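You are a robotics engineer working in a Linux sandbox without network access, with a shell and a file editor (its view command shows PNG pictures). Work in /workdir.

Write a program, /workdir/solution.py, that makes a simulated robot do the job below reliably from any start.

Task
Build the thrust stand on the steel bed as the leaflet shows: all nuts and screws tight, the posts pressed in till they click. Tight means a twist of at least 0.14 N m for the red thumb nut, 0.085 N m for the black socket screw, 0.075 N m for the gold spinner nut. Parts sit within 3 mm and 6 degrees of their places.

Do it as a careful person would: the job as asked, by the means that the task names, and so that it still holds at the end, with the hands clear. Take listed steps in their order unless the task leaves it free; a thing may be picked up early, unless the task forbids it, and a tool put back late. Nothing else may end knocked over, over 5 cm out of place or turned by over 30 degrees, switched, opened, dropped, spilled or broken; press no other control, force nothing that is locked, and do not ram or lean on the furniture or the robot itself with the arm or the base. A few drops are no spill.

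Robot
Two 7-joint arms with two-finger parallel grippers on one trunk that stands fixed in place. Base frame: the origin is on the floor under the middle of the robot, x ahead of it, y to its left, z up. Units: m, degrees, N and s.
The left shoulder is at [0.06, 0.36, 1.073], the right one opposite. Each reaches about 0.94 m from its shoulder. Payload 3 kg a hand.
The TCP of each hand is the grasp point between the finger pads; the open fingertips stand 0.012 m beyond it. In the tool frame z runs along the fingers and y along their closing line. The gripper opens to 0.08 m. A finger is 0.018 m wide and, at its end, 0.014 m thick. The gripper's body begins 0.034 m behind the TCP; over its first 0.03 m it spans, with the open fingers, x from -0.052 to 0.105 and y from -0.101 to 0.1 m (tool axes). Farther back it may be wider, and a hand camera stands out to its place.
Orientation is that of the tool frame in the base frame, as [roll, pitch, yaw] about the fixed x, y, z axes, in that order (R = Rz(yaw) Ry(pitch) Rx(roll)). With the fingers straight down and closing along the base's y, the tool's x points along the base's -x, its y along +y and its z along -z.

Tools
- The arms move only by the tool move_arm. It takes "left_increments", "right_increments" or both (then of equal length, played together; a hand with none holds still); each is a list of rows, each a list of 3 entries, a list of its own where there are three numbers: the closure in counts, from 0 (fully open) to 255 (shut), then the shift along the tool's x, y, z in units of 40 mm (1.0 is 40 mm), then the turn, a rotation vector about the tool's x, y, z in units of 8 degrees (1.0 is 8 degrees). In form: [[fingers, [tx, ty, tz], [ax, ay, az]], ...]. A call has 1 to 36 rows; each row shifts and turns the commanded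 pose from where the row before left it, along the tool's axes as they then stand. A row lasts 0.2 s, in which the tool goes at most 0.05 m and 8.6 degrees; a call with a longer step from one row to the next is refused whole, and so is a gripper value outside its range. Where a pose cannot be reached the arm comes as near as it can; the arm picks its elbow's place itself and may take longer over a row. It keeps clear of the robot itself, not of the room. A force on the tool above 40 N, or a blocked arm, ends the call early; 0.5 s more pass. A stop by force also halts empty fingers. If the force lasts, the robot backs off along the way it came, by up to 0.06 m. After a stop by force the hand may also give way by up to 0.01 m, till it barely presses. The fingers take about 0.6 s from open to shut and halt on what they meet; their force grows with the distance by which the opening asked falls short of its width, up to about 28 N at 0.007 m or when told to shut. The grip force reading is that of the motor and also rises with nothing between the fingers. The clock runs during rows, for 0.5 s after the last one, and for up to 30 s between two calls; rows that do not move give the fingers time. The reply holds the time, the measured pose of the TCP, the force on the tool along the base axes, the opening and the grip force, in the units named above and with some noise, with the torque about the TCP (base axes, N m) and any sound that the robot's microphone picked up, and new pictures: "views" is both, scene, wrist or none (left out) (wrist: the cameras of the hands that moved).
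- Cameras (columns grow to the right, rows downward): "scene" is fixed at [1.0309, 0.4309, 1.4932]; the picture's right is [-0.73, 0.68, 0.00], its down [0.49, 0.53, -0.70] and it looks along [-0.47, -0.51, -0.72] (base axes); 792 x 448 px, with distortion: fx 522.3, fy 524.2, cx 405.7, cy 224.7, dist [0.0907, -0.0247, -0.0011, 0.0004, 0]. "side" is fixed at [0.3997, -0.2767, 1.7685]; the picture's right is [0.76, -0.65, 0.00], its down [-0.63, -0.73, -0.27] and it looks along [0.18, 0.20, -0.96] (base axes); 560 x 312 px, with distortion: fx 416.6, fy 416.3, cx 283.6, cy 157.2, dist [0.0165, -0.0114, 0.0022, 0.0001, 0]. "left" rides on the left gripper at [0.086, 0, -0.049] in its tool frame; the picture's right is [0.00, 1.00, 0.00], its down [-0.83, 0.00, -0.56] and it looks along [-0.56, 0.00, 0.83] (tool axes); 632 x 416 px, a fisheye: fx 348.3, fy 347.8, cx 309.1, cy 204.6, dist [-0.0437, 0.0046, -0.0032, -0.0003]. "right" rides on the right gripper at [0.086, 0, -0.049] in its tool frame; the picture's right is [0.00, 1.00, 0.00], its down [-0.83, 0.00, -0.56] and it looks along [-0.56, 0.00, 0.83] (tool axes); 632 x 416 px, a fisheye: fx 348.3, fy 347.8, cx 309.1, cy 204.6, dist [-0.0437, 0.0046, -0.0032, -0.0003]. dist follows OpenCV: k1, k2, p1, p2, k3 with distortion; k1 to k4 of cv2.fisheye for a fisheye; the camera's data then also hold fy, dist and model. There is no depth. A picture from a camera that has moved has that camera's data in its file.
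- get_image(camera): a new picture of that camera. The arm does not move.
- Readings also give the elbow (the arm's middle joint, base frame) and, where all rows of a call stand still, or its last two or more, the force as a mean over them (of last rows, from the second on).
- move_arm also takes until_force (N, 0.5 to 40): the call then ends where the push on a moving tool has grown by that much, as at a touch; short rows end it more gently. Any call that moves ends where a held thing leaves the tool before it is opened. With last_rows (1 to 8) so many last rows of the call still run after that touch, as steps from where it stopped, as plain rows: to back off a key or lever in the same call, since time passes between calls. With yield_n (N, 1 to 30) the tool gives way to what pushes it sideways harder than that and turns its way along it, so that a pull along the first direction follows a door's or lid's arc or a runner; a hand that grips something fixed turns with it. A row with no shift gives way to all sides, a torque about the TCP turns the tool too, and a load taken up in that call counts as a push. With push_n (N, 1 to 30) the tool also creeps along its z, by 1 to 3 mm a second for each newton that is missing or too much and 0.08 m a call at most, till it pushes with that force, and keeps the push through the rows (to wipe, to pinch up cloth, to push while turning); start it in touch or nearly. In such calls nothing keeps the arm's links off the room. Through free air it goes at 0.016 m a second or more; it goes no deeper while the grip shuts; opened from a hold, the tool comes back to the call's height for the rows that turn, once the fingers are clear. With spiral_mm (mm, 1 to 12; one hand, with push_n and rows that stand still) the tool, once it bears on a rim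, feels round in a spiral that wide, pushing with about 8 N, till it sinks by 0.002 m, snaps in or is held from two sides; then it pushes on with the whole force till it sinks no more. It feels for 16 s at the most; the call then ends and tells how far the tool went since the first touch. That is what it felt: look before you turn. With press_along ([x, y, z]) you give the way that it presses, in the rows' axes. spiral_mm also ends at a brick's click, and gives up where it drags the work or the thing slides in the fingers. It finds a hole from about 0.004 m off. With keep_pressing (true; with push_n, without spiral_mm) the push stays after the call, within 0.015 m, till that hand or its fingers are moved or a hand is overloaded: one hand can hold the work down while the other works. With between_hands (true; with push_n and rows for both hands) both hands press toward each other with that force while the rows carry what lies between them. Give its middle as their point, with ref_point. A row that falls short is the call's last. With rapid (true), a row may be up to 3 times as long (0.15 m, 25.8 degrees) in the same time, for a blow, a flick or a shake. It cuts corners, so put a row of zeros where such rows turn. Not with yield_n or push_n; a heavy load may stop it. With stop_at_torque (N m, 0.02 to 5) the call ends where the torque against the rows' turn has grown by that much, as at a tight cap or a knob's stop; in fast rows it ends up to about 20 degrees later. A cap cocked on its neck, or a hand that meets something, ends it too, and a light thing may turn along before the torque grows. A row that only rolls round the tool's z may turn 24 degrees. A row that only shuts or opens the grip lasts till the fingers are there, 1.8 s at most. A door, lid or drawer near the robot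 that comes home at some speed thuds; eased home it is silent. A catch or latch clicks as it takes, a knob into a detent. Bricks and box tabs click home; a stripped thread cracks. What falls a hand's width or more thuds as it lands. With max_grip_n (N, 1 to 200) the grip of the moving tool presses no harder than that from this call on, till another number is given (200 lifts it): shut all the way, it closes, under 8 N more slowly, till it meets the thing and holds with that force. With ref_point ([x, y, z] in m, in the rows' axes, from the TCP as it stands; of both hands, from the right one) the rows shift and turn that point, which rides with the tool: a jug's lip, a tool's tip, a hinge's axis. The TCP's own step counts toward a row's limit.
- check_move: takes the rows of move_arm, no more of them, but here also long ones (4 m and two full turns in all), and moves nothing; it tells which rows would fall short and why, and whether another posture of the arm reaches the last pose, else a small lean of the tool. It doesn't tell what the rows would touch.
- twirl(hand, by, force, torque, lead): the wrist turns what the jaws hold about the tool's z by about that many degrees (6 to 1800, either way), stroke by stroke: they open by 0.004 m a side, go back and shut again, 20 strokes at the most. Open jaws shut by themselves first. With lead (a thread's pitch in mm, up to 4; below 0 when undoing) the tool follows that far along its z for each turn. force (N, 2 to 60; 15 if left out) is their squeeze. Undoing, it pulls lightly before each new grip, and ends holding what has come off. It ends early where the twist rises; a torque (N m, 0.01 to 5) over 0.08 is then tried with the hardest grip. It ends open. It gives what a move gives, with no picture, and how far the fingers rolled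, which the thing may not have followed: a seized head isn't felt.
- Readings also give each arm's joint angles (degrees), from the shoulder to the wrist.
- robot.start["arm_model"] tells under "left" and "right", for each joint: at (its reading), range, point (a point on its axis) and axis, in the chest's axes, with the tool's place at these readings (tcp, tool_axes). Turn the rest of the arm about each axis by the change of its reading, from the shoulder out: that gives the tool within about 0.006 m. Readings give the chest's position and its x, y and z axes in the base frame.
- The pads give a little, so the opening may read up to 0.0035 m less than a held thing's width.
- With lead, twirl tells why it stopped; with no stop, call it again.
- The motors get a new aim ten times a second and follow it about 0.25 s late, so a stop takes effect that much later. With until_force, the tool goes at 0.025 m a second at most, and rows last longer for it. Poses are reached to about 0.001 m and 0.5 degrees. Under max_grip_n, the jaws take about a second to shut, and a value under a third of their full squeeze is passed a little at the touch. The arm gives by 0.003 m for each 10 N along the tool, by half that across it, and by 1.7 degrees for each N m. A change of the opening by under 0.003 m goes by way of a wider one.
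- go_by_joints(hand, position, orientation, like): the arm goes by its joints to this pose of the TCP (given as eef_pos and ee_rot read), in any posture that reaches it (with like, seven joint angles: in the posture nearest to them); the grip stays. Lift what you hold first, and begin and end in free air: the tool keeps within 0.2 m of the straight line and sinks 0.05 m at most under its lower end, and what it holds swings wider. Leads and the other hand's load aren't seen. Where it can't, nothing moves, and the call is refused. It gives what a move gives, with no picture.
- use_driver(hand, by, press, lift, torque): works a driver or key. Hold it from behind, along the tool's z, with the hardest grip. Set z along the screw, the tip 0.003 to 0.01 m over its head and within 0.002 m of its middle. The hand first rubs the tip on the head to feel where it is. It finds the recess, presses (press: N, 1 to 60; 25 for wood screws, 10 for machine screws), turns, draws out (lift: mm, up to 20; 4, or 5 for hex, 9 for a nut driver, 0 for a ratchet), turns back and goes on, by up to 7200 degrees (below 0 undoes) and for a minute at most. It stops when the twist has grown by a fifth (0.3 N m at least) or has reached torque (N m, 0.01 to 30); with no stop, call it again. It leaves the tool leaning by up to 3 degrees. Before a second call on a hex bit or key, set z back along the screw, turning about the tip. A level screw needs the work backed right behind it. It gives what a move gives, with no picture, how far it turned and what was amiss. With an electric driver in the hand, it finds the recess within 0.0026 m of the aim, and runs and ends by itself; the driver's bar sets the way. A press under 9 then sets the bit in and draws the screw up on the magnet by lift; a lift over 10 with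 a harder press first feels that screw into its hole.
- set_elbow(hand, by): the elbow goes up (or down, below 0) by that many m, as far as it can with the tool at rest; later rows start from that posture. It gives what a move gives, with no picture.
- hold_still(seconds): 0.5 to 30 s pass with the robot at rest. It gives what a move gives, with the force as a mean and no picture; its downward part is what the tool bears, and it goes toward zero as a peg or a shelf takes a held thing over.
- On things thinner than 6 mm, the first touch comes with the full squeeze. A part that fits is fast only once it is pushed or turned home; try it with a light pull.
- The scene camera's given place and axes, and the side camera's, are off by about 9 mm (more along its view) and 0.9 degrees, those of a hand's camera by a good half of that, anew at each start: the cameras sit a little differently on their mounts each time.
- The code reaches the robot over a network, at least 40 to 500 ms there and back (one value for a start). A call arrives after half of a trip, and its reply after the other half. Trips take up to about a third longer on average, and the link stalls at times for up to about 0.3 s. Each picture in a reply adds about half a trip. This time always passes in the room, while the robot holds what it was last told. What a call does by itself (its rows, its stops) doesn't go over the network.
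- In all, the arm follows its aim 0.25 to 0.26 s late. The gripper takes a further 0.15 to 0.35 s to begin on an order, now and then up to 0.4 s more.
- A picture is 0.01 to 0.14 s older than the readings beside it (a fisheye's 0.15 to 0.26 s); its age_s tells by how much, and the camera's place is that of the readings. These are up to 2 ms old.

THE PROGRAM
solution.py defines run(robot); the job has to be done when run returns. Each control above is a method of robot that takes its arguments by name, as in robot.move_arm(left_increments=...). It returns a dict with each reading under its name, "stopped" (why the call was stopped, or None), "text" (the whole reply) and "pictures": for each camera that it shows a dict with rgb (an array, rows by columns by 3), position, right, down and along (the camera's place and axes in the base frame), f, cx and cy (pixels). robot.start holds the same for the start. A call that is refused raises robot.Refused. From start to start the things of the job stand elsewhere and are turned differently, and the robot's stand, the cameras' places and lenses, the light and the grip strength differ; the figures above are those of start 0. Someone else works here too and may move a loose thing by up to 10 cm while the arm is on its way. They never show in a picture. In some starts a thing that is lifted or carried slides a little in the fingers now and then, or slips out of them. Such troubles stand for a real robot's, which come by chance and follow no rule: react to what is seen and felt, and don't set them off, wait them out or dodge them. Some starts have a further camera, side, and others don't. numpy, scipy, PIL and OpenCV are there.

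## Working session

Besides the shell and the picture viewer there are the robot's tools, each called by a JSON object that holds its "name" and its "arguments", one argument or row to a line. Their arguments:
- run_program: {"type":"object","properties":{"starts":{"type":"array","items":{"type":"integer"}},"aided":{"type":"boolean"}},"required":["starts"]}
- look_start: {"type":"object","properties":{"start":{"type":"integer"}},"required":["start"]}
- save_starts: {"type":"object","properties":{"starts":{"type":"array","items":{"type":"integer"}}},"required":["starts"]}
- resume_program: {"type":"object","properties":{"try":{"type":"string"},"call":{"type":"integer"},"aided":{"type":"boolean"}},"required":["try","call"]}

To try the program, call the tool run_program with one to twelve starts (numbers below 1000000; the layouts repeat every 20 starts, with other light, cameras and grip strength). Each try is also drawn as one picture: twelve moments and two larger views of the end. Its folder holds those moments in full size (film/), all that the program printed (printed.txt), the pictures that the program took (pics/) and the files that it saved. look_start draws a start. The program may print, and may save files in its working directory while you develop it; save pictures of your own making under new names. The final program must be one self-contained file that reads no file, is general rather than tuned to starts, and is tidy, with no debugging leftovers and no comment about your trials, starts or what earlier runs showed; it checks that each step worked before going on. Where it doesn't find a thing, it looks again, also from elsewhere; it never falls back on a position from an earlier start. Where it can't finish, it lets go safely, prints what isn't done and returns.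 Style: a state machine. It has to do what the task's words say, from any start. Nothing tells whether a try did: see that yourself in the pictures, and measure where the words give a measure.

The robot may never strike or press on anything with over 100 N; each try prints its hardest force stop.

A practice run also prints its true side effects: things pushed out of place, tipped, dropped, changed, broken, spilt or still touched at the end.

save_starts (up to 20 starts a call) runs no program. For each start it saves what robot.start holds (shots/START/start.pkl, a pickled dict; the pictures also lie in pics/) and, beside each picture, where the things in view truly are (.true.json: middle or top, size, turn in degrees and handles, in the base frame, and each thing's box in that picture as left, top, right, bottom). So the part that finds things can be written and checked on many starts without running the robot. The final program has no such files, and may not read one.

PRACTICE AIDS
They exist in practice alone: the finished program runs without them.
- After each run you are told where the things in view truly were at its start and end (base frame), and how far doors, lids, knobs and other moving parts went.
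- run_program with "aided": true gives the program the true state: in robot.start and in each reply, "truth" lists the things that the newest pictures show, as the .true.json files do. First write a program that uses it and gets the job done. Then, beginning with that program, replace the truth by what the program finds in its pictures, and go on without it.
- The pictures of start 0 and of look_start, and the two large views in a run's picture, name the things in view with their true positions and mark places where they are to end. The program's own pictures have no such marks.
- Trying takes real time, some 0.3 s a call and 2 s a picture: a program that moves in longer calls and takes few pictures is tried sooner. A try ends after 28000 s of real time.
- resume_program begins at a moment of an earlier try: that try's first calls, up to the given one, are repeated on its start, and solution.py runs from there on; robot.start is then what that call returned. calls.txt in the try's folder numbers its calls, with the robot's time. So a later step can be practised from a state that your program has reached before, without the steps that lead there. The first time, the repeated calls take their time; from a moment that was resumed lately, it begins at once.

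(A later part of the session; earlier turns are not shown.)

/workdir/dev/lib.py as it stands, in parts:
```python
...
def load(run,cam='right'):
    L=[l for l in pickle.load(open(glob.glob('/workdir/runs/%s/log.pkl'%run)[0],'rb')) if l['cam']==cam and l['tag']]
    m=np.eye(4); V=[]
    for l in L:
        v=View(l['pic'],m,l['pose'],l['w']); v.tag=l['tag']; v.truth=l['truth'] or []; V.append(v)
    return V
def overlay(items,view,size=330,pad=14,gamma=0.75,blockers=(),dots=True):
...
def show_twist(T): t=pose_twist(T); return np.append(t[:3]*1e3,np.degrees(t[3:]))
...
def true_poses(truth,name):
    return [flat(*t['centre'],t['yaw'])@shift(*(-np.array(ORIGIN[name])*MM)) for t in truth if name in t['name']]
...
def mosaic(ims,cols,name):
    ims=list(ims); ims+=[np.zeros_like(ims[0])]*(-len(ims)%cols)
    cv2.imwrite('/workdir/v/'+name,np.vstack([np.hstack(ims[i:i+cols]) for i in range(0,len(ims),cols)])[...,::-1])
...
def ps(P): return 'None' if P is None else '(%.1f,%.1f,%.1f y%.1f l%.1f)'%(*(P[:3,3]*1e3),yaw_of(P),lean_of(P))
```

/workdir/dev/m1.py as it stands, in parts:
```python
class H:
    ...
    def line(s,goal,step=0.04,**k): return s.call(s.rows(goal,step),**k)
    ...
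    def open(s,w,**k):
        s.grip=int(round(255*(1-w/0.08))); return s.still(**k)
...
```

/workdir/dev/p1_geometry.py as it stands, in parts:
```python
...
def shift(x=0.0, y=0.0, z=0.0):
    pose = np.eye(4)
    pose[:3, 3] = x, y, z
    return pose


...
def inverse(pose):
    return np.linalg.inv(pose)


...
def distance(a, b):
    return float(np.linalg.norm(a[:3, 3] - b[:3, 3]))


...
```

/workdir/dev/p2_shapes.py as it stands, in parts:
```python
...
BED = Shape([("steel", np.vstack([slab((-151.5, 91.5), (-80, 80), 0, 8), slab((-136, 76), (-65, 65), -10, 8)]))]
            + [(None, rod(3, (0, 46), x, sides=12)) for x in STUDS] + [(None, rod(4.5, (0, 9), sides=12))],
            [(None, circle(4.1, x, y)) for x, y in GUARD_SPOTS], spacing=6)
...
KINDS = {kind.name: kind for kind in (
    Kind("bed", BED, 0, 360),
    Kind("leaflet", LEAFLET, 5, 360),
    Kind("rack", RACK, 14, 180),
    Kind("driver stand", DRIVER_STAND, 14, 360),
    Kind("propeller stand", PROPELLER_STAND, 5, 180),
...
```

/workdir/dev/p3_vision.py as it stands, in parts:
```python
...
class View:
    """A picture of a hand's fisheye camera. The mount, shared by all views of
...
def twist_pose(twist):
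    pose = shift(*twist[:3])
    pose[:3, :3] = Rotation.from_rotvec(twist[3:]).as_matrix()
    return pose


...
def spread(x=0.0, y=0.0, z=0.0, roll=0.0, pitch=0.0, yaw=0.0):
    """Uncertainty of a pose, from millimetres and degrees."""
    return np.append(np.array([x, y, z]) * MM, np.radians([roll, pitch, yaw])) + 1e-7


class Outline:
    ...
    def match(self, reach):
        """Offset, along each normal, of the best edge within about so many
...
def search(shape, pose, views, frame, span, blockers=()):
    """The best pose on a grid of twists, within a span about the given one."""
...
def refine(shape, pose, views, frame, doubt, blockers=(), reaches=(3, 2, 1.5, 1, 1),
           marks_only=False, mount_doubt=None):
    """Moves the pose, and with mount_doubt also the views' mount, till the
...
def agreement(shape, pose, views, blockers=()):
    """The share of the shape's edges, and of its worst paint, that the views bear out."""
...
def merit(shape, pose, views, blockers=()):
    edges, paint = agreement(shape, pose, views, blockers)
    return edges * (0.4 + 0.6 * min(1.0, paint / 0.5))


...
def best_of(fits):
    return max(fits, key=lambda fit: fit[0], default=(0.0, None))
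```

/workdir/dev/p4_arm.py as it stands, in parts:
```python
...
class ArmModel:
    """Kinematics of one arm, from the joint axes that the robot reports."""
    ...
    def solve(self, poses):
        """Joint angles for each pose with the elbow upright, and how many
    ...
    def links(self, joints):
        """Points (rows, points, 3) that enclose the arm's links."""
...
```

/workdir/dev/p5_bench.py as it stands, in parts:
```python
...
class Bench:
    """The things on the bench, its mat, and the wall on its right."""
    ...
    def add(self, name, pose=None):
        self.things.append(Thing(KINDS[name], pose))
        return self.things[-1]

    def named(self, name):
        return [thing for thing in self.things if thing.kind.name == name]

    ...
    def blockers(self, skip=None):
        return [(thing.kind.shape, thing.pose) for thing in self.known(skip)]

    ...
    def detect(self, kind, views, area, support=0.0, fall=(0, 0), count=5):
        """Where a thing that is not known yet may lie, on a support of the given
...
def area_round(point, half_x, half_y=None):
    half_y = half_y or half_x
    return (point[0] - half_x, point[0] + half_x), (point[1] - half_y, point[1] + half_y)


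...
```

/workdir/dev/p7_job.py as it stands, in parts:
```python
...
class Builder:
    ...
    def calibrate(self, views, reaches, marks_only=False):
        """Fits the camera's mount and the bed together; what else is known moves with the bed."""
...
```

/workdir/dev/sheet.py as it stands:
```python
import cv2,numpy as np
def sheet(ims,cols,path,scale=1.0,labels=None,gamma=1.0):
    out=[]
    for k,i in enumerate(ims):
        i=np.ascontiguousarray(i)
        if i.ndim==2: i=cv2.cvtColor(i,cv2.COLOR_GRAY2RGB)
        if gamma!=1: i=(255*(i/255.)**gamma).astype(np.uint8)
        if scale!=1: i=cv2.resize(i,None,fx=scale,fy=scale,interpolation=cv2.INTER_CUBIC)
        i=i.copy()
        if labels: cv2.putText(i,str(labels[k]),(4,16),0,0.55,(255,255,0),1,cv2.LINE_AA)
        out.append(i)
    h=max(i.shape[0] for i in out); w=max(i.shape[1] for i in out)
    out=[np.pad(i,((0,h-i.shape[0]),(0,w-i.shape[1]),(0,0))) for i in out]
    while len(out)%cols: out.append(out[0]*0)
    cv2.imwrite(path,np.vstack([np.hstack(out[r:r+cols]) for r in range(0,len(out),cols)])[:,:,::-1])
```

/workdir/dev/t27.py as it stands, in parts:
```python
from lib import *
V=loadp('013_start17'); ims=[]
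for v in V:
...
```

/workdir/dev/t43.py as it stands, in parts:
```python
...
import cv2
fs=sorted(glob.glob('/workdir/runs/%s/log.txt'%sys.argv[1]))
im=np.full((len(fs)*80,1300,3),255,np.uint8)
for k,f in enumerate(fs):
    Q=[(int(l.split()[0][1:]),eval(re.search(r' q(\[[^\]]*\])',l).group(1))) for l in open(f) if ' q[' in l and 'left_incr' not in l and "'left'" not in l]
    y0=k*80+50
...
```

```bash
cd /workdir/dev && cat ../runs/015_start14/out.txt | cut -c1-200 | head -40; sed -n 1,249p p2_shapes.py
```

```text
#0 t0 cpu0 PREPARE  sb0.0
#3 t9 cpu1 SURVEY  sb0.0
  !! #29 Trouble the views of the bed do not agree
#29 t97 cpu29 RECOVER  sb1.0
#30 t99 cpu29 PREPARE  sb1.0
#33 t109 cpu30 SURVEY  sb1.0
  !! #59 Trouble the views of the bed do not agree
#59 t197 cpu56 RECOVER  sb2.0
#60 t199 cpu56 PREPARE  sb2.0
#63 t209 cpu58 SURVEY  sb2.0
  !! #92 Trouble the views of the bed do not agree
#92 t301 cpu83 RECOVER  sb3.0
#93 t303 cpu83 PREPARE  sb3.0
#96 t313 cpu84 SURVEY  sb3.0
  !! #122 Trouble the views of the bed do not agree
#122 t400 cpu110 RECOVER  sb4.0
#123 t402 cpu110 PREPARE  sb4.0
#126 t412 cpu111 SURVEY  sb4.0
  !! #149 Trouble the right arm was stopped on its way: stopped in row 9 (right hand): the arm was blocked (forearm on something outside); the commanded pose is now the measured one
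#149 t490 cpu134 RECOVER  sb5.0
#150 t492 cpu134 PREPARE  sb5.0
#153 t498 cpu136 SURVEY  sb5.0
  !! #168 Trouble the right arm was stopped on its way: stopped in row 10 (right hand): the arm was blocked (forearm on something outside); the commanded pose is now the measured one
#168 t557 cpu160 RECOVER  sb6.0
#169 t559 cpu160 PREPARE  sb6.0
#172 t566 cpu161 SURVEY  sb6.0
  !! #173 Trouble the right arm was stopped on its way: stopped in row 9 (right hand): the arm was blocked (forearm on something outside); the commanded pose is now the measured one
#173 t570 cpu161 RECOVER  sb7.0
#173 t570 cpu161 PREPARE  sb7.0
  !! #175 Trouble the right arm was stopped on its way: stopped in row 2 (right hand): the arm was blocked; the commanded pose is now the measured one
#175 t572 cpu161 RECOVER  sb8.0
#175 t572 cpu161 PREPARE  sb8.0
#178 t577 cpu162 SURVEY  sb8.0
  !! #179 Trouble the right arm was stopped on its way: stopped in row 9 (right hand): the arm was blocked; the commanded pose is now the measured one
#179 t581 cpu162 RECOVER  sb9.0
#179 t581 cpu162 PREPARE  sb9.0
#182 t586 cpu163 SURVEY  sb9.0
  !! #183 Trouble the right arm was stopped on its way: stopped in row 10 (right hand): the arm was blocked (forearm on something outside); the commanded pose is now the measured one
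#183 t590 cpu163 RECOVER  sb10.0
#183 t590 cpu163 PREPARE  sb10.0


# --------------------------------------------------------------------------
# Shapes: unions of convex solids, drawn in millimetres
# --------------------------------------------------------------------------

def box(x, y, z):
    return np.array([[a, b, c] for a in x for b in y for c in z], float)


def circle(radius, x=0.0, y=0.0, z=0.0, sides=24):
    angles = np.linspace(0, 2 * math.pi, sides, endpoint=False)
    return np.stack([x + radius * np.cos(angles), y + radius * np.sin(angles), z + 0 * angles], 1)


def lathe(*profile, x=0.0, y=0.0, sides=24):
    """Solid of revolution through the given (radius, height) pairs."""
    return np.vstack([circle(radius, x, y, z, sides) for radius, z in profile])


def rod(radius, z, x=0.0, y=0.0, sides=24):
    return lathe((radius, z[0]), (radius, z[1]), x=x, y=y, sides=sides)


def slab(x, y, z, corner):
    """Level rectangle with rounded corners."""
    return np.vstack([circle(corner, a, b, z, 20) for a in (x[0] + corner, x[1] - corner)
                      for b in (y[0] + corner, y[1] - corner)])


def panel(x, y, z):
    return box(x, y, [z])[[0, 1, 3, 2]]


def cut_up(start, end, spacing):
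    count = max(1, round(np.linalg.norm(end - start) / spacing))
    return start + (np.arange(count)[:, None] + 0.5) / count * (end - start)


class Shape:
    """Convex solids, each with its paint, and marks (holes, labels) on top faces.

    It holds points along all edges, each with its direction and the normals of
    the two faces that meet there, and points spread over the painted faces."""

    def __init__(self, solids, marks=(), spacing=2.0):
        hulls = [ConvexHull(corners * MM) for _, corners in solids]
        self.corners = np.vstack([hull.points[hull.vertices] for hull in hulls])
        planes = [np.unique(hull.equations.round(6), axis=0) for hull in hulls]
        self.solids = [(hull.points, faces) for hull, faces in zip(hulls, planes)]
        self.planes = np.vstack(planes)
        self.first_planes = np.cumsum([0] + [len(p) for p in planes[:-1]])
        self.centre = (self.corners.min(0) + self.corners.max(0)) / 2
        self.radius = np.linalg.norm(self.corners - self.centre, axis=1).max()
        self.height = self.corners[:, 2].max()
        self._trace_edges(hulls, marks, spacing * MM)
        self._spread_skin(hulls, [paint for paint, _ in solids], marks, 1.5 * spacing * MM)
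        outermost = np.vstack([self.corners, self.points])
        self.probes = outermost[np.unique(np.round(outermost / (4 * MM)), axis=0, return_index=True)[1]]
        self.cloud = np.vstack([self.corners, self.points[self.sharp], self.skin])

    def depth(self, points):
        """How far each point lies outside the shape (below 0: inside)."""
        beyond = points @ self.planes[:, :3].T + self.planes[:, 3]
        return np.maximum.reduceat(beyond, self.first_planes, axis=1).min(1)

    def shades(self, points, eye):
        """Which of the points the shape hides from an eye."""
        beyond = points @ self.planes[:, :3].T + self.planes[:, 3] + 0.1 * MM
        rate = (eye - points) @ self.planes[:, :3].T + 1e-12
        crossing = -beyond / rate
        enter = np.maximum.reduceat(np.where(rate < 0, crossing, 0), self.first_planes, axis=1)
        leave = np.minimum.reduceat(np.where(rate > 0, crossing, 1), self.first_planes, axis=1)
        return (np.maximum(enter, 0) < np.minimum(leave, 1)).any(1)

    def _trace_edges(self, hulls, marks, spacing):
        rows = []
        for hull in hulls:
            for face, (corners, others) in enumerate(zip(hull.simplices, hull.neighbors)):
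                for skipped, other in enumerate(others):
                    normals = hull.equations[[face, other], :3]
                    if other > face and normals[0] @ normals[1] < 0.9999:
                        start, end = hull.points[np.delete(corners, skipped)]
                        rows += [(point, unit(end - start), *normals)
                                 for point in cut_up(start, end, spacing)]
        rows = np.array(rows)
        points, first, second = rows[:, 0], rows[:, 2], rows[:, 3]
        cosine = (first * second).sum(1, keepdims=True)
        free = np.ones(len(rows), bool)
        for face, other in ((first, second), (second, first)):
            onward = unit(other - cosine * face)
            free &= (cosine[:, 0] > 0.7) | (self.depth(points + 0.5 * MM * (onward - face)) > 0)
        rows = list(rows[free & (self.depth(points) > -0.05 * MM)])
        solid_count = len(rows)
        for _, line in marks:
            for start, end in zip(line * MM, np.roll(line, -1, 0) * MM):
                rows += [(point, unit(end - start), UP, UP) for point in cut_up(start, end, spacing)]
        rows = np.array(rows)
        self.points, self.along, self.faces = rows[:, 0], rows[:, 1], rows[:, 2:]
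        self.marked = np.arange(len(rows)) >= solid_count
        self.sharp = self.marked | ((rows[:, 2] * rows[:, 3]).sum(1) < 0.7)

    def _spread_skin(self, hulls, paints, marks, spacing):
        dice = np.random.default_rng(0)
        points, normals, names = [], [], []
        for hull, paint in zip(hulls, paints):
            corners = hull.points[hull.simplices]
            areas = np.linalg.norm(np.cross(*(corners[:, 1:] - corners[:, :1]).swapaxes(0, 1)), axis=1)
            picks = dice.choice(len(areas), int(hull.area / spacing ** 2) + 1, p=areas / areas.sum())
            points.append((dice.dirichlet([1, 1, 1], len(picks))[..., None] * corners[picks]).sum(1))
            normals.append(hull.equations[picks, :3])
            names += [paint or ""] * len(picks)
        points, normals, names = np.vstack(points), np.vstack(normals), np.array(names, "U8")
        for paint, line in marks:
            inside = (np.abs(points / MM - line.mean(0)) < np.ptp(line, axis=0) / 2 + 0.01).all(1)
            names[inside] = paint or ""
        bare = self.depth(points + 0.2 * MM * normals) > 0
        self.skin, self.skin_normals, self.paints = points[bare], normals[bare], names[bare]


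STUDS = (-82.0, -129.0)
SCREW_HOLES = (24.0, -24.0)
GUARD_RADIUS = 79.0
GUARD_SPOTS = circle(GUARD_RADIUS, sides=3)[:, :2]
RACK_HOLES = (-45.0, 0.0, 45.0)


def blade(side):
    stations = ((6, -3.5, 4), (16, -5.7, 5.5), (28, -7.8, 6.8), (35, -8.3, 6.3), (42, -8.6, 4.8),
                (50, -8.9, 2.8), (56, -8.6, 0.4), (61, -7.6, -2.8), (63.3, -6.5, -4.8))
    return np.array([[side * x, side * y, z] for x, *edges in stations for y in edges for z in (4, 5)])


def ring_wall(index, pieces=36):
    ends = [index, (index + 1) % pieces]
    return np.vstack([circle(r, z=z, sides=pieces)[ends] for r in (69.2, 73.6) for z in (0, 16)])


# The bed's lower edges are lost in its shadow; drawn set back, they count as hidden.
BED = Shape([("steel", np.vstack([slab((-151.5, 91.5), (-80, 80), 0, 8), slab((-136, 76), (-65, 65), -10, 8)]))]
            + [(None, rod(3, (0, 46), x, sides=12)) for x in STUDS] + [(None, rod(4.5, (0, 9), sides=12))],
            [(None, circle(4.1, x, y)) for x, y in GUARD_SPOTS], spacing=6)
SPACER = Shape([("brass", box((-35.5, 35.5), (-12, 12), (0, 12)))],
               [(None, circle(3.3, x, z=12, sides=16)) for x in (-23.5, 23.5)])
CELL = Shape([("silver", box((-141, 34), (-12, 12), (0, 22))), (None, rod(2.5, (22, 26.5), sides=12))],
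             [("rose", panel((-119, -92), (-8, 8), 22))]
             + [(None, circle(3.3, x, z=22, sides=16)) for x in STUDS]
             + [(None, circle(3.0, x, z=22, sides=16)) for x in SCREW_HOLES], spacing=3)
THUMB_NUT = Shape([("red", lathe((8.3, 0), (9.8, 3.5), (9.8, 14)))], [(None, circle(3.2, z=14, sides=16))])
MOTOR = Shape([("black", box((-33, 33), (-16, 16), (8, 14))),
               ("black", box((-33, 33), (-16, -12.7), (0, 8))), ("black", box((-33, 33), (12.7, 16), (0, 8))),
               ("black", rod(14, (14, 30))), (None, rod(14, (30, 32))), (None, rod(2.5, (32, 48), sides=12))],
              [(None, circle(14, z=32))])
SCREW = Shape([("black", lathe((2, 0), (3, 1.3), (3, 12), sides=16)),
               ("black", lathe((5, 12), (5, 17.4), (4.3, 18), sides=16))], spacing=1.5)
DRIVER = Shape([(None, rod(2.85, (0, 62), sides=12)),
                ("blue", lathe((8, 61.4), (12.85, 67), (12.85, 134.2), (12.4, 138.4), sides=6)),
                (None, lathe((10.8, 138.4), (10.8, 142), (9.8, 143)))], spacing=3)
PROPELLER = Shape([("pink", rod(6.75, (0, 9))), ("pink", blade(1)), ("pink", blade(-1))],
                  [(None, circle(2.6, z=9, sides=12))])
SPINNER = Shape([("brass", lathe((7.95, 0), (7.9, 8), (7.2, 13), (4.5, 18), (0.8, 22)))])
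POST = Shape([(None, lathe((2.5, 0), (4, 2), (4, 8), sides=16)), (None, rod(8, (8, 10))),
              (None, lathe((6.45, 10), (6.45, 63), (6, 63.5))),
              (None, lathe((3, 63.5), (3, 73.5), (1.2, 75.5), sides=16))])
RING = Shape([("orange", ring_wall(index)) for index in range(36)]
             + [("orange", rod(8, (0, 16), x, y)) for x, y in GUARD_SPOTS],
             [(None, circle(3.4, x, y, 16, 16)) for x, y in GUARD_SPOTS], spacing=5)
RACK = Shape([("wood", box((-62.5, 62.5), (-15, 15), (0, 14)))], spacing=3)
DRIVER_STAND = Shape([("wood", box((-19.4, 19.4), (-17, 17), (0, 44))),
                      ("wood", box((-112, -19.4), (-17, 17), (0, 14)))],
                     [(None, circle(3, x, z=14, sides=12)) for x in (-92, -50)], spacing=3)
PROPELLER_STAND = Shape([("wood", box((-22, 22), (-16, 16), (0, 5))), (None, rod(4, (5, 13), sides=12))],
                        spacing=3)
LEAFLET = Shape([("white", np.vstack([box((0, 4), (-210, 210), [5]), box((152, 156), (-210, 210), [265])])),
                 (None, np.vstack([box((10, 190), (-205, 205), [0]), box([154], (-205, 205), [255])]))],
                spacing=12)


HAND = Shape([(None, corners) for corners in (
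    box((-22, 22), (-104, 104), (-60, -34)), box((-30, 30), (-104, 104), (-110, -60)),
    box((-30, 30), (-92, 92), (-152, -110)), rod(45, (-160, -100), sides=12), rod(52, (-260, -160), sides=12),
    box((-53, -20), (-18, 18), (-84, -39)), box((20, 80), (-9, 9), (-98, -68)),
    box((74, 114), (-18, 18), (-84, -46)))], spacing=4.5)
CAMERA_ON_TOOL = np.array([0.086, 0.0, -0.049])
CAMERA_SIGHT = unit([-0.56, 0.0, 0.83])
FULL_OPENING = 80 * MM
FINGERTIP_BEYOND = 12 * MM


@functools.lru_cache(maxsize=None)
def finger_shape(opening_mm):
    inner = opening_mm / 2
    sections = ((9, 14, (-6, 12)), (10.5, 21, (-18, -6)), (10.5, 27, (-34, -18)))
    return Shape([(None, box((-half, half), (side * inner, side * (inner + thick)), z))
                  for half, thick, z in sections for side in (1, -1)], spacing=2.5)


def fingers(opening):
    return finger_shape(round(opening / MM))


@dataclass(eq=False)
class Kind:
    """A sort of thing. Lengths are in millimetres, in the shape's own frame."""
    name: str
    shape: Shape
    level: float                 # height of the outline that shows from above
    period: float = 0.0          # it looks the same after such a turn; 0: round
    grips: tuple = ()            # (point between the pads, yaw of the closing line, width)
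    falls: tuple = ()            # (roll, pitch) of the other ways it can lie
    rights_itself: float = 0.0   # lean from which it settles upright when let go


def round_grips(width, *heights):
    return tuple(((0, 0, height), yaw, width) for height in heights for yaw in np.arange(0, 180, 7.5))


WALL_GRIPS = tuple((tuple(apply(turn("z", yaw), (71.4, 0, 11))), yaw, 4.5)
                   for yaw in range(0, 360, 15) if yaw % 120 not in (0, 15, 105))
KINDS = {kind.name: kind for kind in (
    Kind("bed", BED, 0, 360),
    Kind("leaflet", LEAFLET, 5, 360),
    Kind("rack", RACK, 14, 180),
    Kind("driver stand", DRIVER_STAND, 14, 360),
    Kind("propeller stand", PROPELLER_STAND, 5, 180),
    Kind("spacer", SPACER, 12, 180, (((0, 0, 10), 90, 24), ((0, 0, 10), 0, 71)), ((90, 0),), 30),
    Kind("load cell", CELL, 22, 360, (((-53.5, 0, 11), 90, 24),), ((90, 0), (-90, 0))),
    Kind("thumb nut", THUMB_NUT, 14, 0, round_grips(20, 10), ((0, 90), (0, 180)), 22),
    Kind("motor", MOTOR, 14, 180, (((0, 0, 12), 90, 32), ((0, 0, 12), 0, 66), *round_grips(28, 26)),
         ((96, 0),), 20),
    Kind("screw", SCREW, 17, 0, round_grips(10, 17), ((0, 81), (0, 180))),
    Kind("driver", DRIVER, 143, 60, tuple(((0, 0, 113), yaw, 23) for yaw in (30, 90, 150)), ((90, 0),)),
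    Kind("propeller", PROPELLER, 5, 180, (((0, 0, 8.5), 90, 13.5),), ((180, 0),)),
    Kind("spinner nut", SPINNER, 12, 0, round_grips(16, 9.5), ((0, 92),), 22),
    Kind("post", POST, 63, 0, round_grips(13, 47), ((0, 92),)),
    Kind("guard ring", RING, 16, 120, WALL_GRIPS),
)}


@dataclass(eq=False)
class Thing:
    """A thing on the bench; its pose is None while it is in a hand or lost."""
    kind: Kind
    pose: np.ndarray = None
    last_seen: np.ndarray = None

    @property
    def centre(self):
        return apply(self.pose, self.kind.shape.centre)
```

```bash
cd /workdir/dev && cat > t44.py <<'EOF'
from lib import *
import sys
f=open('/workdir/runs/%s/pics.pk'%sys.argv[1],'rb'); D=[]
while True:
    try: d=pickle.load(f)
    except Exception: break
    D.append(d)
    if not d['tag'].startswith(('prepare','survey')): break
groups=[]
for d in D[:-1]:
    if d['tag'].startswith('prepare'): groups.append([])
    groups[-1].append(d)
for gi,g in enumerate(groups[:2]):
    nxt=groups[gi+1][0] if gi+1<len(groups) else D[-1]
    print('attempt',gi,len(g),'mounts',show_twist(g[0]['mount']),show_twist(g[-1]['mount']),show_twist(nxt['mount']))
    V=[]
    m=nxt['mount'].copy()
    for d in g:
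        pic=dict(d['pic']); pic['rgb']=cv2.imdecode(pic['rgb'],1); V.append(View(pic,m,d['pose'],d['w']))
    th=g[-1]['things']; W=Bench()
    for n,p in th: W.add(n,p)
    bed=W.named('bed')[0]; close=V[-7:]
    P=refine(BED,bed.pose,V,bed.pose,spread(10,10,5,yaw=2),W.blockers(bed),(8,6,4,3,2,1.5,1,1))
    print('   bed',ps(bed.pose),ps(P),'agree',np.round(agreement(BED,P,close,W.blockers(bed)),2),[np.round(agreement(BED,P,[v],W.blockers(bed)),2).tolist() for v in close])
    print('   true',[ps(p) for p in true_poses(g[-1]['truth'],'bed')], [(n,ps(p)) for n,p in th])
    if gi==0: mosaic([overlay([(BED,P)],v,size=400,blockers=W.blockers(bed)) for v in close],4,'a.png')
EOF
python3 t44.py 015_start14
```

```text
attempt 0 14 mounts [0. 0. 0. 0. 0. 0.] [-0.47  3.5  -5.55  0.3   0.03 -0.02] [ 0.85  2.65 -6.03  0.35  0.12  0.  ]
   bed (589.3,-232.4,749.3 y-90.0 l0.0) (588.1,-230.5,749.4 y-90.0 l0.0) agree [0.36 0.91] [[0.12, 0.9], [0.09, 0.84], [0.87, 0.97], [0.88, 0.97], [0.11, 0.89], [0.17, 0.91], [0.08, 0.88]]
   true ['(588.0,-224.0,750.0 y-90.0 l0.0)'] [('bed', '(589.3,-232.4,749.3 y-90.0 l0.0)'), ('leaflet', '(760.0,-193.9,739.3 y-0.2 l0.0)'), ('driver stand', '(509.4,-484.6,739.3 y-89.9 l0.0)'), ('rack', '(491.3,32.7,739.3 y89.8 l0.0)'), ('driver', '(509.4,-484.6,743.3 y-89.9 l0.0)'), ('post', '(491.1,-12.3,745.3 y89.8 l0.0)'), ('post', '(491.3,32.7,745.3 y89.8 l0.0)'), ('post', '(491.4,77.7,745.3 y89.8 l0.0)'), ('spacer', '(456.7,138.8,739.3 y8.1 l0.0)'), ('load cell', '(437.7,-298.1,739.3 y-106.6 l0.0)'), ('thumb nut', '(430.3,-125.5,739.3 y0.0 l0.0)'), ('thumb nut', '(591.9,133.2,739.3 y0.0 l0.0)'), ('motor', '(376.8,-175.9,739.3 y105.6 l0.0)'), ('screw', '(702.7,-199.8,739.3 y-0.0 l0.0)'), ('screw', '(676.1,-354.4,739.3 y-0.0 l0.0)'), ('propeller', '(629.1,-434.6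,752.3 y102.1 l0.0)'), ('spinner nut', '(709.1,-432.1,739.3 y0.0 l0.0)'), ('guard ring', '(600.6,19.8,739.3 y3.6 l0.0)'), ('propeller stand', '(629.4,-434.8,739.3 y90.3 l0.0)')]
attempt 1 14 mounts [ 0.85  2.65 -6.03  0.35  0.12  0.  ] [ 0.72  4.57 -5.85  0.3   0.01 -0.01] [ 1.05  3.4  -6.89  0.35  0.11  0.01]
   bed (590.3,-231.5,749.9 y-90.0 l0.0) (588.5,-230.4,750.5 y-90.0 l0.0) agree [0.38 0.82] [[0.11, 0.9], [0.09, 0.51], [0.86, 0.97], [0.87, 0.72], [0.11, 0.89], [0.15, 0.84], [0.2, 0.85]]
   true ['(588.0,-224.0,750.0 y-90.0 l0.0)'] [('bed', '(590.3,-231.5,749.9 y-90.0 l0.0)'), ('leaflet', '(761.0,-192.9,739.9 y-0.2 l0.0)'), ('driver stand', '(510.3,-483.6,739.9 y-90.1 l0.0)'), ('rack', '(492.1,33.2,739.9 y89.9 l0.0)'), ('driver', '(510.3,-483.6,743.9 y-90.1 l0.0)'), ('post', '(492.0,-11.8,745.9 y89.9 l0.0)'), ('post', '(492.1,33.2,745.9 y89.9 l0.0)'), ('post', '(492.2,78.2,745.9 y89.9 l0.0)'), ('spacer', '(457.7,139.7,739.9 y8.0 l0.0)'), ('load cell', '(438.6,-297.4,739.9 y-106.5 l0.0)'), ('thumb nut', '(592.9,134.2,739.9 y-0.0 l0.0)'), ('thumb nut', '(431.3,-124.7,739.9 y-0.0 l0.0)'), ('motor', '(378.0,-175.2,739.9 y105.8 l0.0)'), ('screw', '(677.0,-353.3,739.9 y-0.0 l0.0)'), ('screw', '(703.6,-198.8,739.9 y0.0 l0.0)'), ('propeller', '(630.0,-433.5,752.9 y102.0 l0.0)'), ('spinner nut', '(710.1,-431.0,739.9 y0.0 l0.0)'), ('guard ring', '(601.6,20.7,739.9 y3.6 l0.0)'), ('propeller stand', '(630.5,-433.5,739.9 y90.6 l0.0)')]
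```

View /workdir/v/a.png

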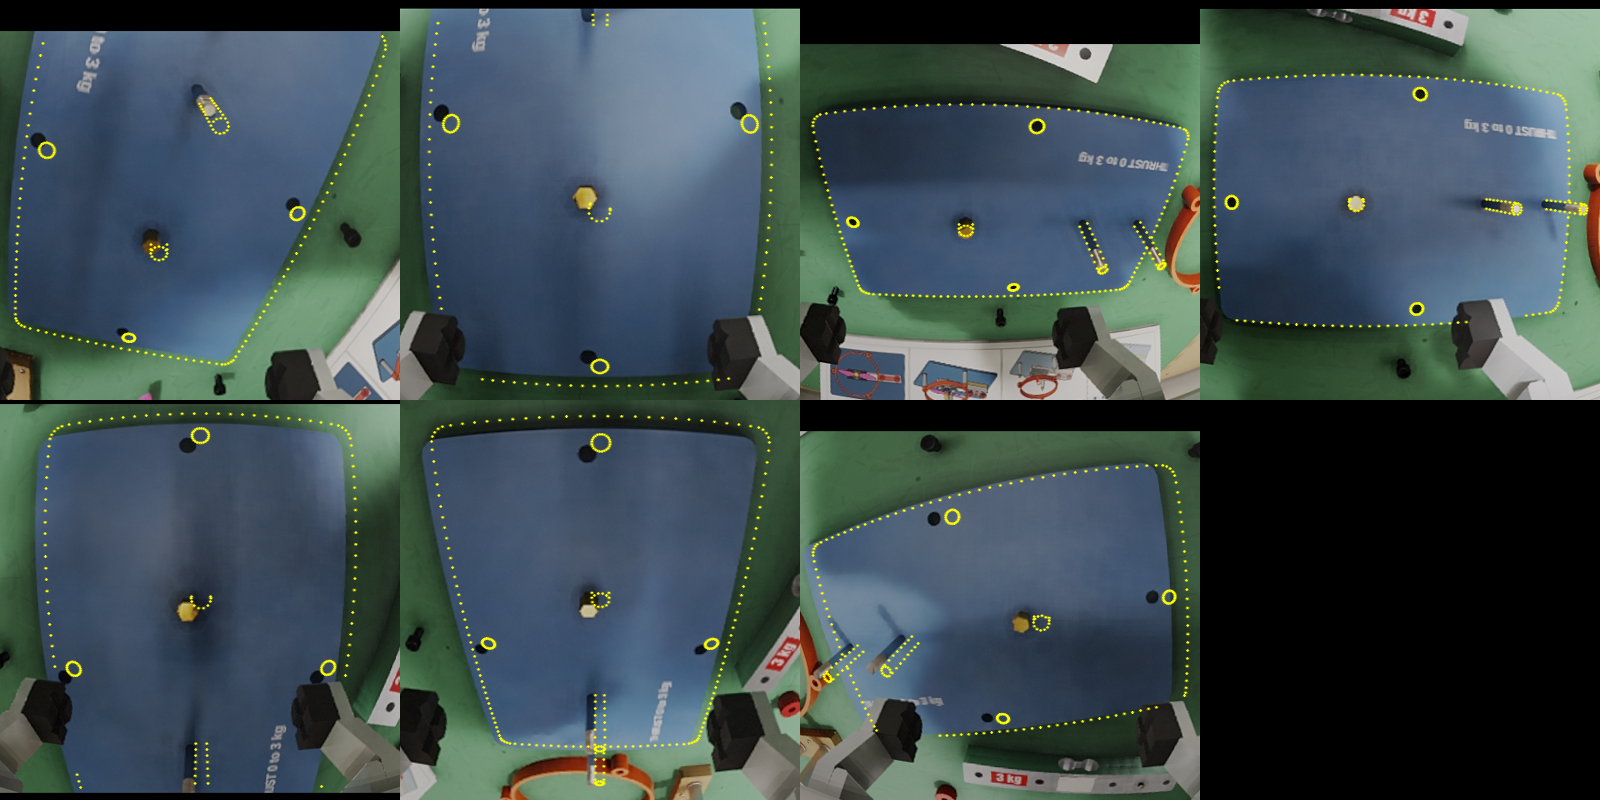

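```bash
cd /workdir/dev && cat > t45.py <<'EOF'
# stress test of the mount calibration with synthetic mount errors
from lib import *
import sys
from scipy.optimize import least_squares
def survey_views(run):
    f=open('/workdir/runs/%s/pics.pk'%run,'rb'); g=[]
    while True:
        d=pickle.load(f)
        if g and d['tag'].startswith('prepare') and not g[-1]['tag'].startswith('prepare') or not d['tag'].startswith(('prepare','survey')): return g,d
        g.append(d)
class B(Builder):
    def __init__(s): s.bench=Bench()
def attempt(g,V,err,ref,mode):
    m=np.eye(4)
    for v in V: v.given=v.g0@ref@inverse(err); v.mount=m
    b=B(); bench=b.bench
    first=[v for v,d in zip(V,g) if d['tag'].startswith('prepare')][-1]
    n=V.index(first); views=V[n:n+7]; close=V[-7:]
    score,pose=best_of(bench.detect(KINDS['bed'],[first],area_round((0.62,-0.2),0.4,0.55)))
    bed=bench.add('bed',pose)
    b.calibrate(views,(12,10,8,6,4,3,2,1.5,1))
    for nme,p in g[-1]['things']:
        if nme!='bed' and p is not None: bench.add(nme,bed.pose@inverse(g[-1]['things'][0][1])@p)
    if mode==0: b.calibrate(views+close,(8,6,4,3,2,1.5,1))
    if mode==1: b.calibrate(views+close,(24,20,16,12,10,8,6,4,3,2,1.5,1))
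    if mode==2: b.calibrate(close,(24,20,16,12,8,6,4)); b.calibrate(views+close,(6,4,3,2,1.5,1))
    b.calibrate(views+close,(2,1.5,1,1),marks_only=True)
    return score,merit(BED,bed.pose,close,bench.blockers(bed)),m.copy(),bed.pose
rng=np.random.default_rng(1)
for run in sys.argv[2:]:
    g,nxt=survey_views(run); V=[]
    for d in g:
        pic=dict(d['pic']); pic['rgb']=cv2.imdecode(pic['rgb'],1); v=View(pic,np.eye(4),d['pose'],d['w']); v.g0=v.given; V.append(v)
    s0,sc,ref,P=attempt(g,V,np.eye(4),np.eye(4),2)
    print(run,'first %.2f merit %.2f'%(s0,sc),show_twist(ref),ps(P),[ps(p) for p in true_poses(g[-1]['truth'],'bed')],flush=True)
    for k in range(int(sys.argv[1])):
        err=twist_pose(rng.normal(size=6)*spread(7,7,9,.8,.8,.8))
        out=[]
        for mode in (1,2):
            t=time.time(); s0,sc,m,P2=attempt(g,V,err,ref,mode); out.append('m%d %.2f/%.2f d%.1f %.0fs'%(mode,s0,sc,distance(P,P2)*1e3,time.time()-t))
        print('    ',show_twist(err),*out,flush=True)
EOF
(python3 t45.py 0 $(cd ../runs; ls -d 015_start*) > /tmp/a.txt &  python3 t45.py 6 015_start14 015_start20 015_start7 > /tmp/b.txt; wait); cat /tmp/a.txt /tmp/b.txt
```

```text
015_start1001 first 0.50 merit 0.86 [-3.32  1.48 -9.01 -0.19  0.05  0.04] (637.8,-175.1,749.6 y-90.0 l0.0) ['(638.0,-175.0,750.0 y-90.0 l0.0)']
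015_start12 first 0.87 merit 0.84 [-1.17  4.36  5.67 -0.78  0.22 -0.16] (588.2,-174.8,749.4 y-90.0 l0.0) ['(588.0,-174.0,750.0 y-90.0 l0.0)']
015_start14 first 0.56 merit 0.85 [ 6.65  2.7  -5.83  0.31  0.1  -0.  ] (588.4,-225.0,749.1 y-90.0 l0.0) ['(588.0,-224.0,750.0 y-90.0 l0.0)']
015_start15 first 0.69 merit 0.86 [-4.06  1.57 -2.43 -0.23  0.23 -0.06] (638.1,-175.0,749.5 y-90.0 l0.0) ['(638.0,-174.0,750.0 y-90.0 l0.0)']
015_start16 first 0.51 merit 0.87 [-3.56  0.05 -5.23 -0.5   0.36  0.15] (637.9,-175.0,749.5 y-90.0 l0.0) ['(638.0,-174.0,750.0 y-90.0 l0.0)']
015_start19 first 0.91 merit 0.86 [-6.97 -3.13  0.45 -0.23  0.28  0.26] (637.8,-175.4,749.6 y-90.0 l0.0) ['(638.0,-175.0,750.0 y-90.0 l0.0)']
015_start20 first 0.54 merit 0.86 [ 1.72  1.03 -5.26 -0.48  0.19 -0.73] (737.8,-175.4,749.2 y-90.0 l0.0) ['(738.0,-175.0,750.0 y-90.0 l0.0)']
015_start25 first 0.78 merit 0.84 [ 1.7  -3.74 -3.88 -0.14  0.07 -0.23] (588.1,-175.3,749.5 y-90.0 l0.0) ['(588.0,-174.0,750.0 y-90.0 l0.0)']
015_start30 first 0.87 merit 0.86 [ 0.09 -8.72 -4.63 -0.29 -0.04  0.15] (537.9,-174.6,749.7 y-90.0 l0.0) ['(538.0,-174.0,750.0 y-90.0 l0.0)']
015_start37 first 0.79 merit 0.86 [-0.63  2.18 -2.18 -0.14  0.16 -0.17] (588.4,-224.7,749.7 y-90.0 l0.0) ['(588.0,-224.0,750.0 y-90.0 l0.0)']
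015_start7 first 0.85 merit 0.85 [ 1.33  0.21 -1.05  0.07  0.51  0.47] (588.1,-175.0,749.4 y-90.0 l0.0) ['(588.0,-174.0,750.0 y-90.0 l0.0)']
015_start8 first 0.55 merit 0.86 [ 1.66  1.27 -8.58 -0.3  -0.02  0.32] (638.2,-275.2,749.3 y-90.0 l0.0) ['(638.0,-274.0,750.0 y-90.0 l0.0)']
015_start14 first 0.56 merit 0.85 [ 6.65  2.7  -5.83  0.31  0.1  -0.  ] (588.4,-225.0,749.1 y-90.0 l0.0) ['(588.0,-224.0,750.0 y-90.0 l0.0)']
     [ 2.42  5.75  2.97 -1.04  0.72  0.36] m1 0.82/0.85 d0.0 2s m2 0.82/0.85 d0.0 2s
     [-3.76  4.07  3.28  0.24  0.02  0.44] m1 0.90/0.85 d0.0 2s m2 0.90/0.85 d0.0 2s
     [-5.16 -1.14 -4.34  0.48  0.03 -0.23] m1 0.78/0.85 d0.0 2s m2 0.78/0.85 d0.0 2s
     [-5.47 -1.8   0.07 -0.22  1.04  0.81] m1 0.86/0.85 d0.0 2s m2 0.86/0.85 d0.0 2s
     [-18.98 -13.22  -1.57  -0.34   0.17   0.17] m1 0.92/0.85 d0.0 2s m2 0.92/0.85 d0.0 2s
     [14.83 -7.78 -3.4   1.63  0.52  0.53] m1 0.80/0.85 d0.0 2s m2 0.80/0.85 d0.0 2s
015_start20 first 0.54 merit 0.86 [ 1.72  1.03 -5.26 -0.48  0.19 -0.73] (737.8,-175.4,749.2 y-90.0 l0.0) ['(738.0,-175.0,750.0 y-90.0 l0.0)']
     [ -3.6  -11.54   1.51   0.09  -0.98  -0.55] m1 0.67/0.86 d0.0 2s m2 0.67/0.86 d0.0 2s
     [-0.5  -6.61 -0.88  0.08  0.03 -0.41] m1 0.91/0.86 d0.0 2s m2 0.91/0.86 d0.0 2s
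     [ 4.16  6.24  2.89 -0.65  0.59 -0.4 ] m1 0.74/0.86 d0.0 2s m2 0.74/0.86 d0.0 2s
     [ 6.15 -7.5   8.23 -0.02 -1.   -0.25] m1 0.49/0.86 d0.0 2s m2 0.49/0.86 d0.0 2s
     [ 0.38  1.91 -8.84 -0.89  0.16 -0.37] m1 0.37/0.86 d0.0 2s m2 0.37/0.86 d0.0 2s
     [  1.65   5.32 -14.84   0.2    0.98  -0.24] m1 0.36/0.86 d0.0 2s m2 0.36/0.86 d0.0 2s
015_start7 first 0.85 merit 0.85 [ 1.33  0.21 -1.05  0.07  0.51  0.47] (588.1,-175.0,749.4 y-90.0 l0.0) ['(588.0,-174.0,750.0 y-90.0 l0.0)']
     [-5.68  5.27  2.28  0.72 -0.28 -1.19] m1 0.78/0.86 d0.0 2s m2 0.78/0.86 d0.0 2s
     [-0.77 -3.12  6.98  0.15 -1.3  -0.96] m1 0.52/0.86 d0.0 2s m2 0.52/0.85 d0.0 2s
     [ 6.19  4.76 -5.76 -0.    0.36  0.37] m1 0.50/0.85 d0.0 2s m2 0.50/0.85 d0.0 2s
     [ 6.13  1.8  -0.85 -0.21  0.84 -1.8 ] m1 0.85/0.85 d0.0 2s m2 0.85/0.85 d0.0 2s
     [ -0.97   0.23 -12.83   0.27  -0.52   0.69] m1 0.41/0.85 d0.0 2s m2 0.41/0.85 d0.0 2s
     [-0.88  4.68 10.97  0.31 -0.7  -1.21] m1 0.49/0.86 d0.0 2s m2 0.49/0.86 d0.0 2s
```

```bash
cd /workdir/dev && cat > t46.py <<'EOF'
# real link clearance to the wall, by call
from lib import *
import sys,re
import matplotlib; matplotlib.use('Agg'); import matplotlib.pyplot as plt
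start=pickle.load(open('/workdir/shots/0/start.pkl','rb')); arm=ArmModel(start,'right')
runs=sorted(glob.glob('/workdir/runs/'+sys.argv[1])); fig,ax=plt.subplots(len(runs),1,figsize=(16,1.3*len(runs)+1),squeeze=False)
for r,a in zip(runs,ax[:,0]):
    txt=open(r+'/out.txt').read(); m=re.search(r'      bed \((\S+?),(\S+?),',txt)
    wall=(float(m[2])/1e3+0.03-0.406) if m else -0.6
    N,Q,P,L=[],[],[],[]
    for l in open(r+'/log.txt'):
        m=re.match(r'#(\d+) .*? q\[(.*?)\] t\S+ p\[(.*?)\] r\[(.*?)\]',l)
        if m and 'left_incr' not in l and "'left'" not in l:
            N.append(int(m[1])); Q.append(np.radians(eval(m[2]))); T=shift(*eval(m[3])); T[:3,:3]=Rotation.from_euler('xyz',eval(m[4]),degrees=True).as_matrix(); P.append(T); L.append('leant' in l)
    Q=np.array(Q); real=arm.links(Q)[:,:,1].min(1)-wall; plan=arm.links(arm.solve(np.array(P))[0])[:,:,1].min(1)-wall
    a.plot(N,real*1e3,'r',N,plan*1e3,'b',lw=0.8); a.plot(np.array(N)[L],real[L]*1e3,'ko'); a.axhline(0,c='k',lw=.5); a.set_ylabel(r.split('start')[1])
    print(r.split('/')[-1],'wall %.3f'%wall,'least real',[(N[i],round(real[i]*1e3),round(plan[i]*1e3)) for i in np.argsort(real)[:4]],'leant',[(N[i],round(real[i]*1e3)) for i in np.flatnonzero(L)][:8])
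plt.tight_layout(); plt.savefig('/workdir/v/a.png',dpi=90)
EOF
python3 t46.py '015_*'
```

```text
Traceback (most recent call last):
  File "/workdir/dev/t46.py", line 4, in <module>
    import matplotlib; matplotlib.use('Agg'); import matplotlib.pyplot as plt
    ^^^^^^^^^^^^^^^^^
ModuleNotFoundError: No module named 'matplotlib'
```

View /workdir/v/a.png

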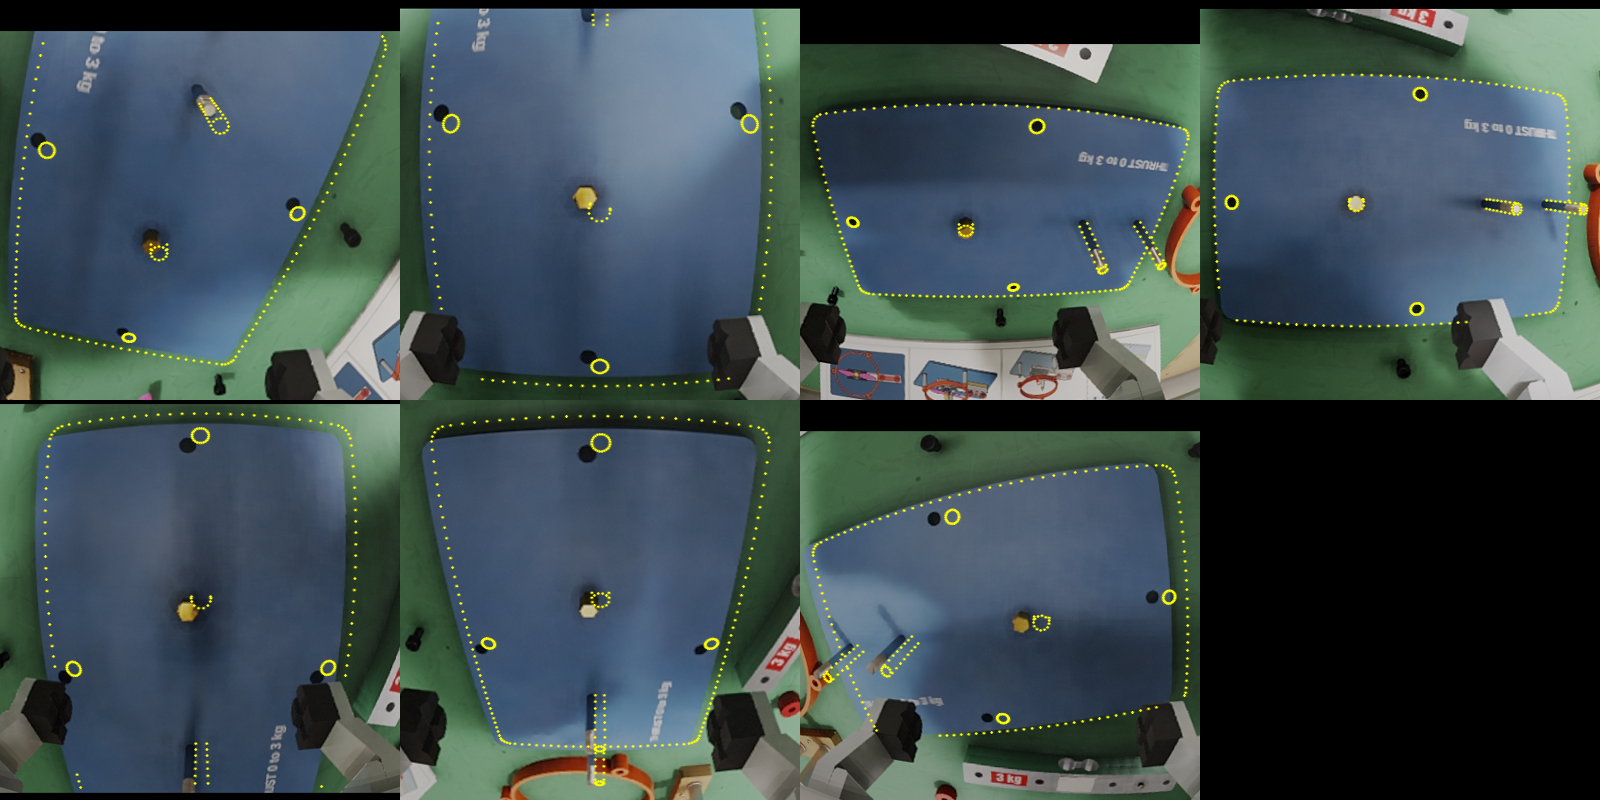

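```bash
cd /workdir/dev && python3 - <<'EOF'
s=open('t46.py').read()
s=s.replace("import matplotlib; matplotlib.use('Agg'); import matplotlib.pyplot as plt\n","")
s=s.replace("; fig,ax=plt.subplots(len(runs),1,figsize=(16,1.3*len(runs)+1),squeeze=False)","; ims=[]")
s=s.replace("for r,a in zip(runs,ax[:,0]):","for r in runs:")
i=s.index("    a.plot(N,real"); j=s.index("    print(r.split")
s=s[:i]+'''    im=np.full((100,1400,3),255,np.uint8); Y=lambda v: 85-np.clip(v,-0.04,0.27)*300
    for v,c in ((plan,(0,0,255)),(real,(255,0,0))): cv2.polylines(im,[np.stack([np.array(N)*1.9,Y(v)],1).astype(np.int32)],False,c)
    cv2.line(im,(0,85),(1400,85),(0,0,0)); cv2.putText(im,r.split('start')[1],(1340,30),0,.6,(0,0,0)); ims.append(im)
'''+s[j:]
s=s.replace("plt.tight_layout(); plt.savefig('/workdir/v/a.png',dpi=90)","mosaic(ims,1,'a.png')")
open('t46.py','w').write(s)
EOF
python3 t46.py '015_*'
```

```text
015_start1001 wall -0.551 least real [(707, 36, 79), (448, 41, 73), (449, 41, 73), (450, 41, 73)] leant []
015_start12 wall -0.551 least real [(303, 62, 62), (304, 62, 62), (301, 64, 65), (300, 64, 65)] leant []
015_start14 wall -0.600 least real [(219, 9, 152), (179, 10, 127), (168, 10, 153), (220, 11, 151)] leant [(149, 18), (168, 10), (169, 20), (173, 12), (175, 14), (179, 10), (181, 58), (183, 13)]
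015_start15 wall -0.551 least real [(343, 35, 73), (344, 35, 73), (338, 35, 73), (340, 35, 73)] leant []
015_start16 wall -0.551 least real [(602, 12, 79), (234, 42, 39), (237, 42, 36), (235, 42, 37)] leant [(602, 12), (603, 152)]
015_start19 wall -0.551 least real [(589, 44, 82), (265, 50, 60), (266, 50, 60), (267, 50, 60)] leant []
015_start20 wall -0.551 least real [(314, 39, 74), (313, 39, 74), (286, 46, 74), (285, 46, 74)] leant []
015_start25 wall -0.551 least real [(202, 40, 44), (359, 47, 73), (357, 47, 73), (360, 49, 73)] leant []
015_start30 wall -0.551 least real [(702, 10, 73), (707, 40, 79), (535, 45, 79), (536, 45, 79)] leant [(702, 10), (703, 137)]
015_start37 wall -0.601 least real [(418, 56, 43), (422, 60, 39), (419, 61, 36), (417, 63, 51)] leant []
015_start7 wall -0.551 least real [(647, 36, 81), (457, 41, 73), (461, 41, 73), (462, 41, 73)] leant []
015_start8 wall -0.651 least real [(216, 68, 54), (217, 68, 54), (215, 68, 54), (212, 69, 57)] leant []
```

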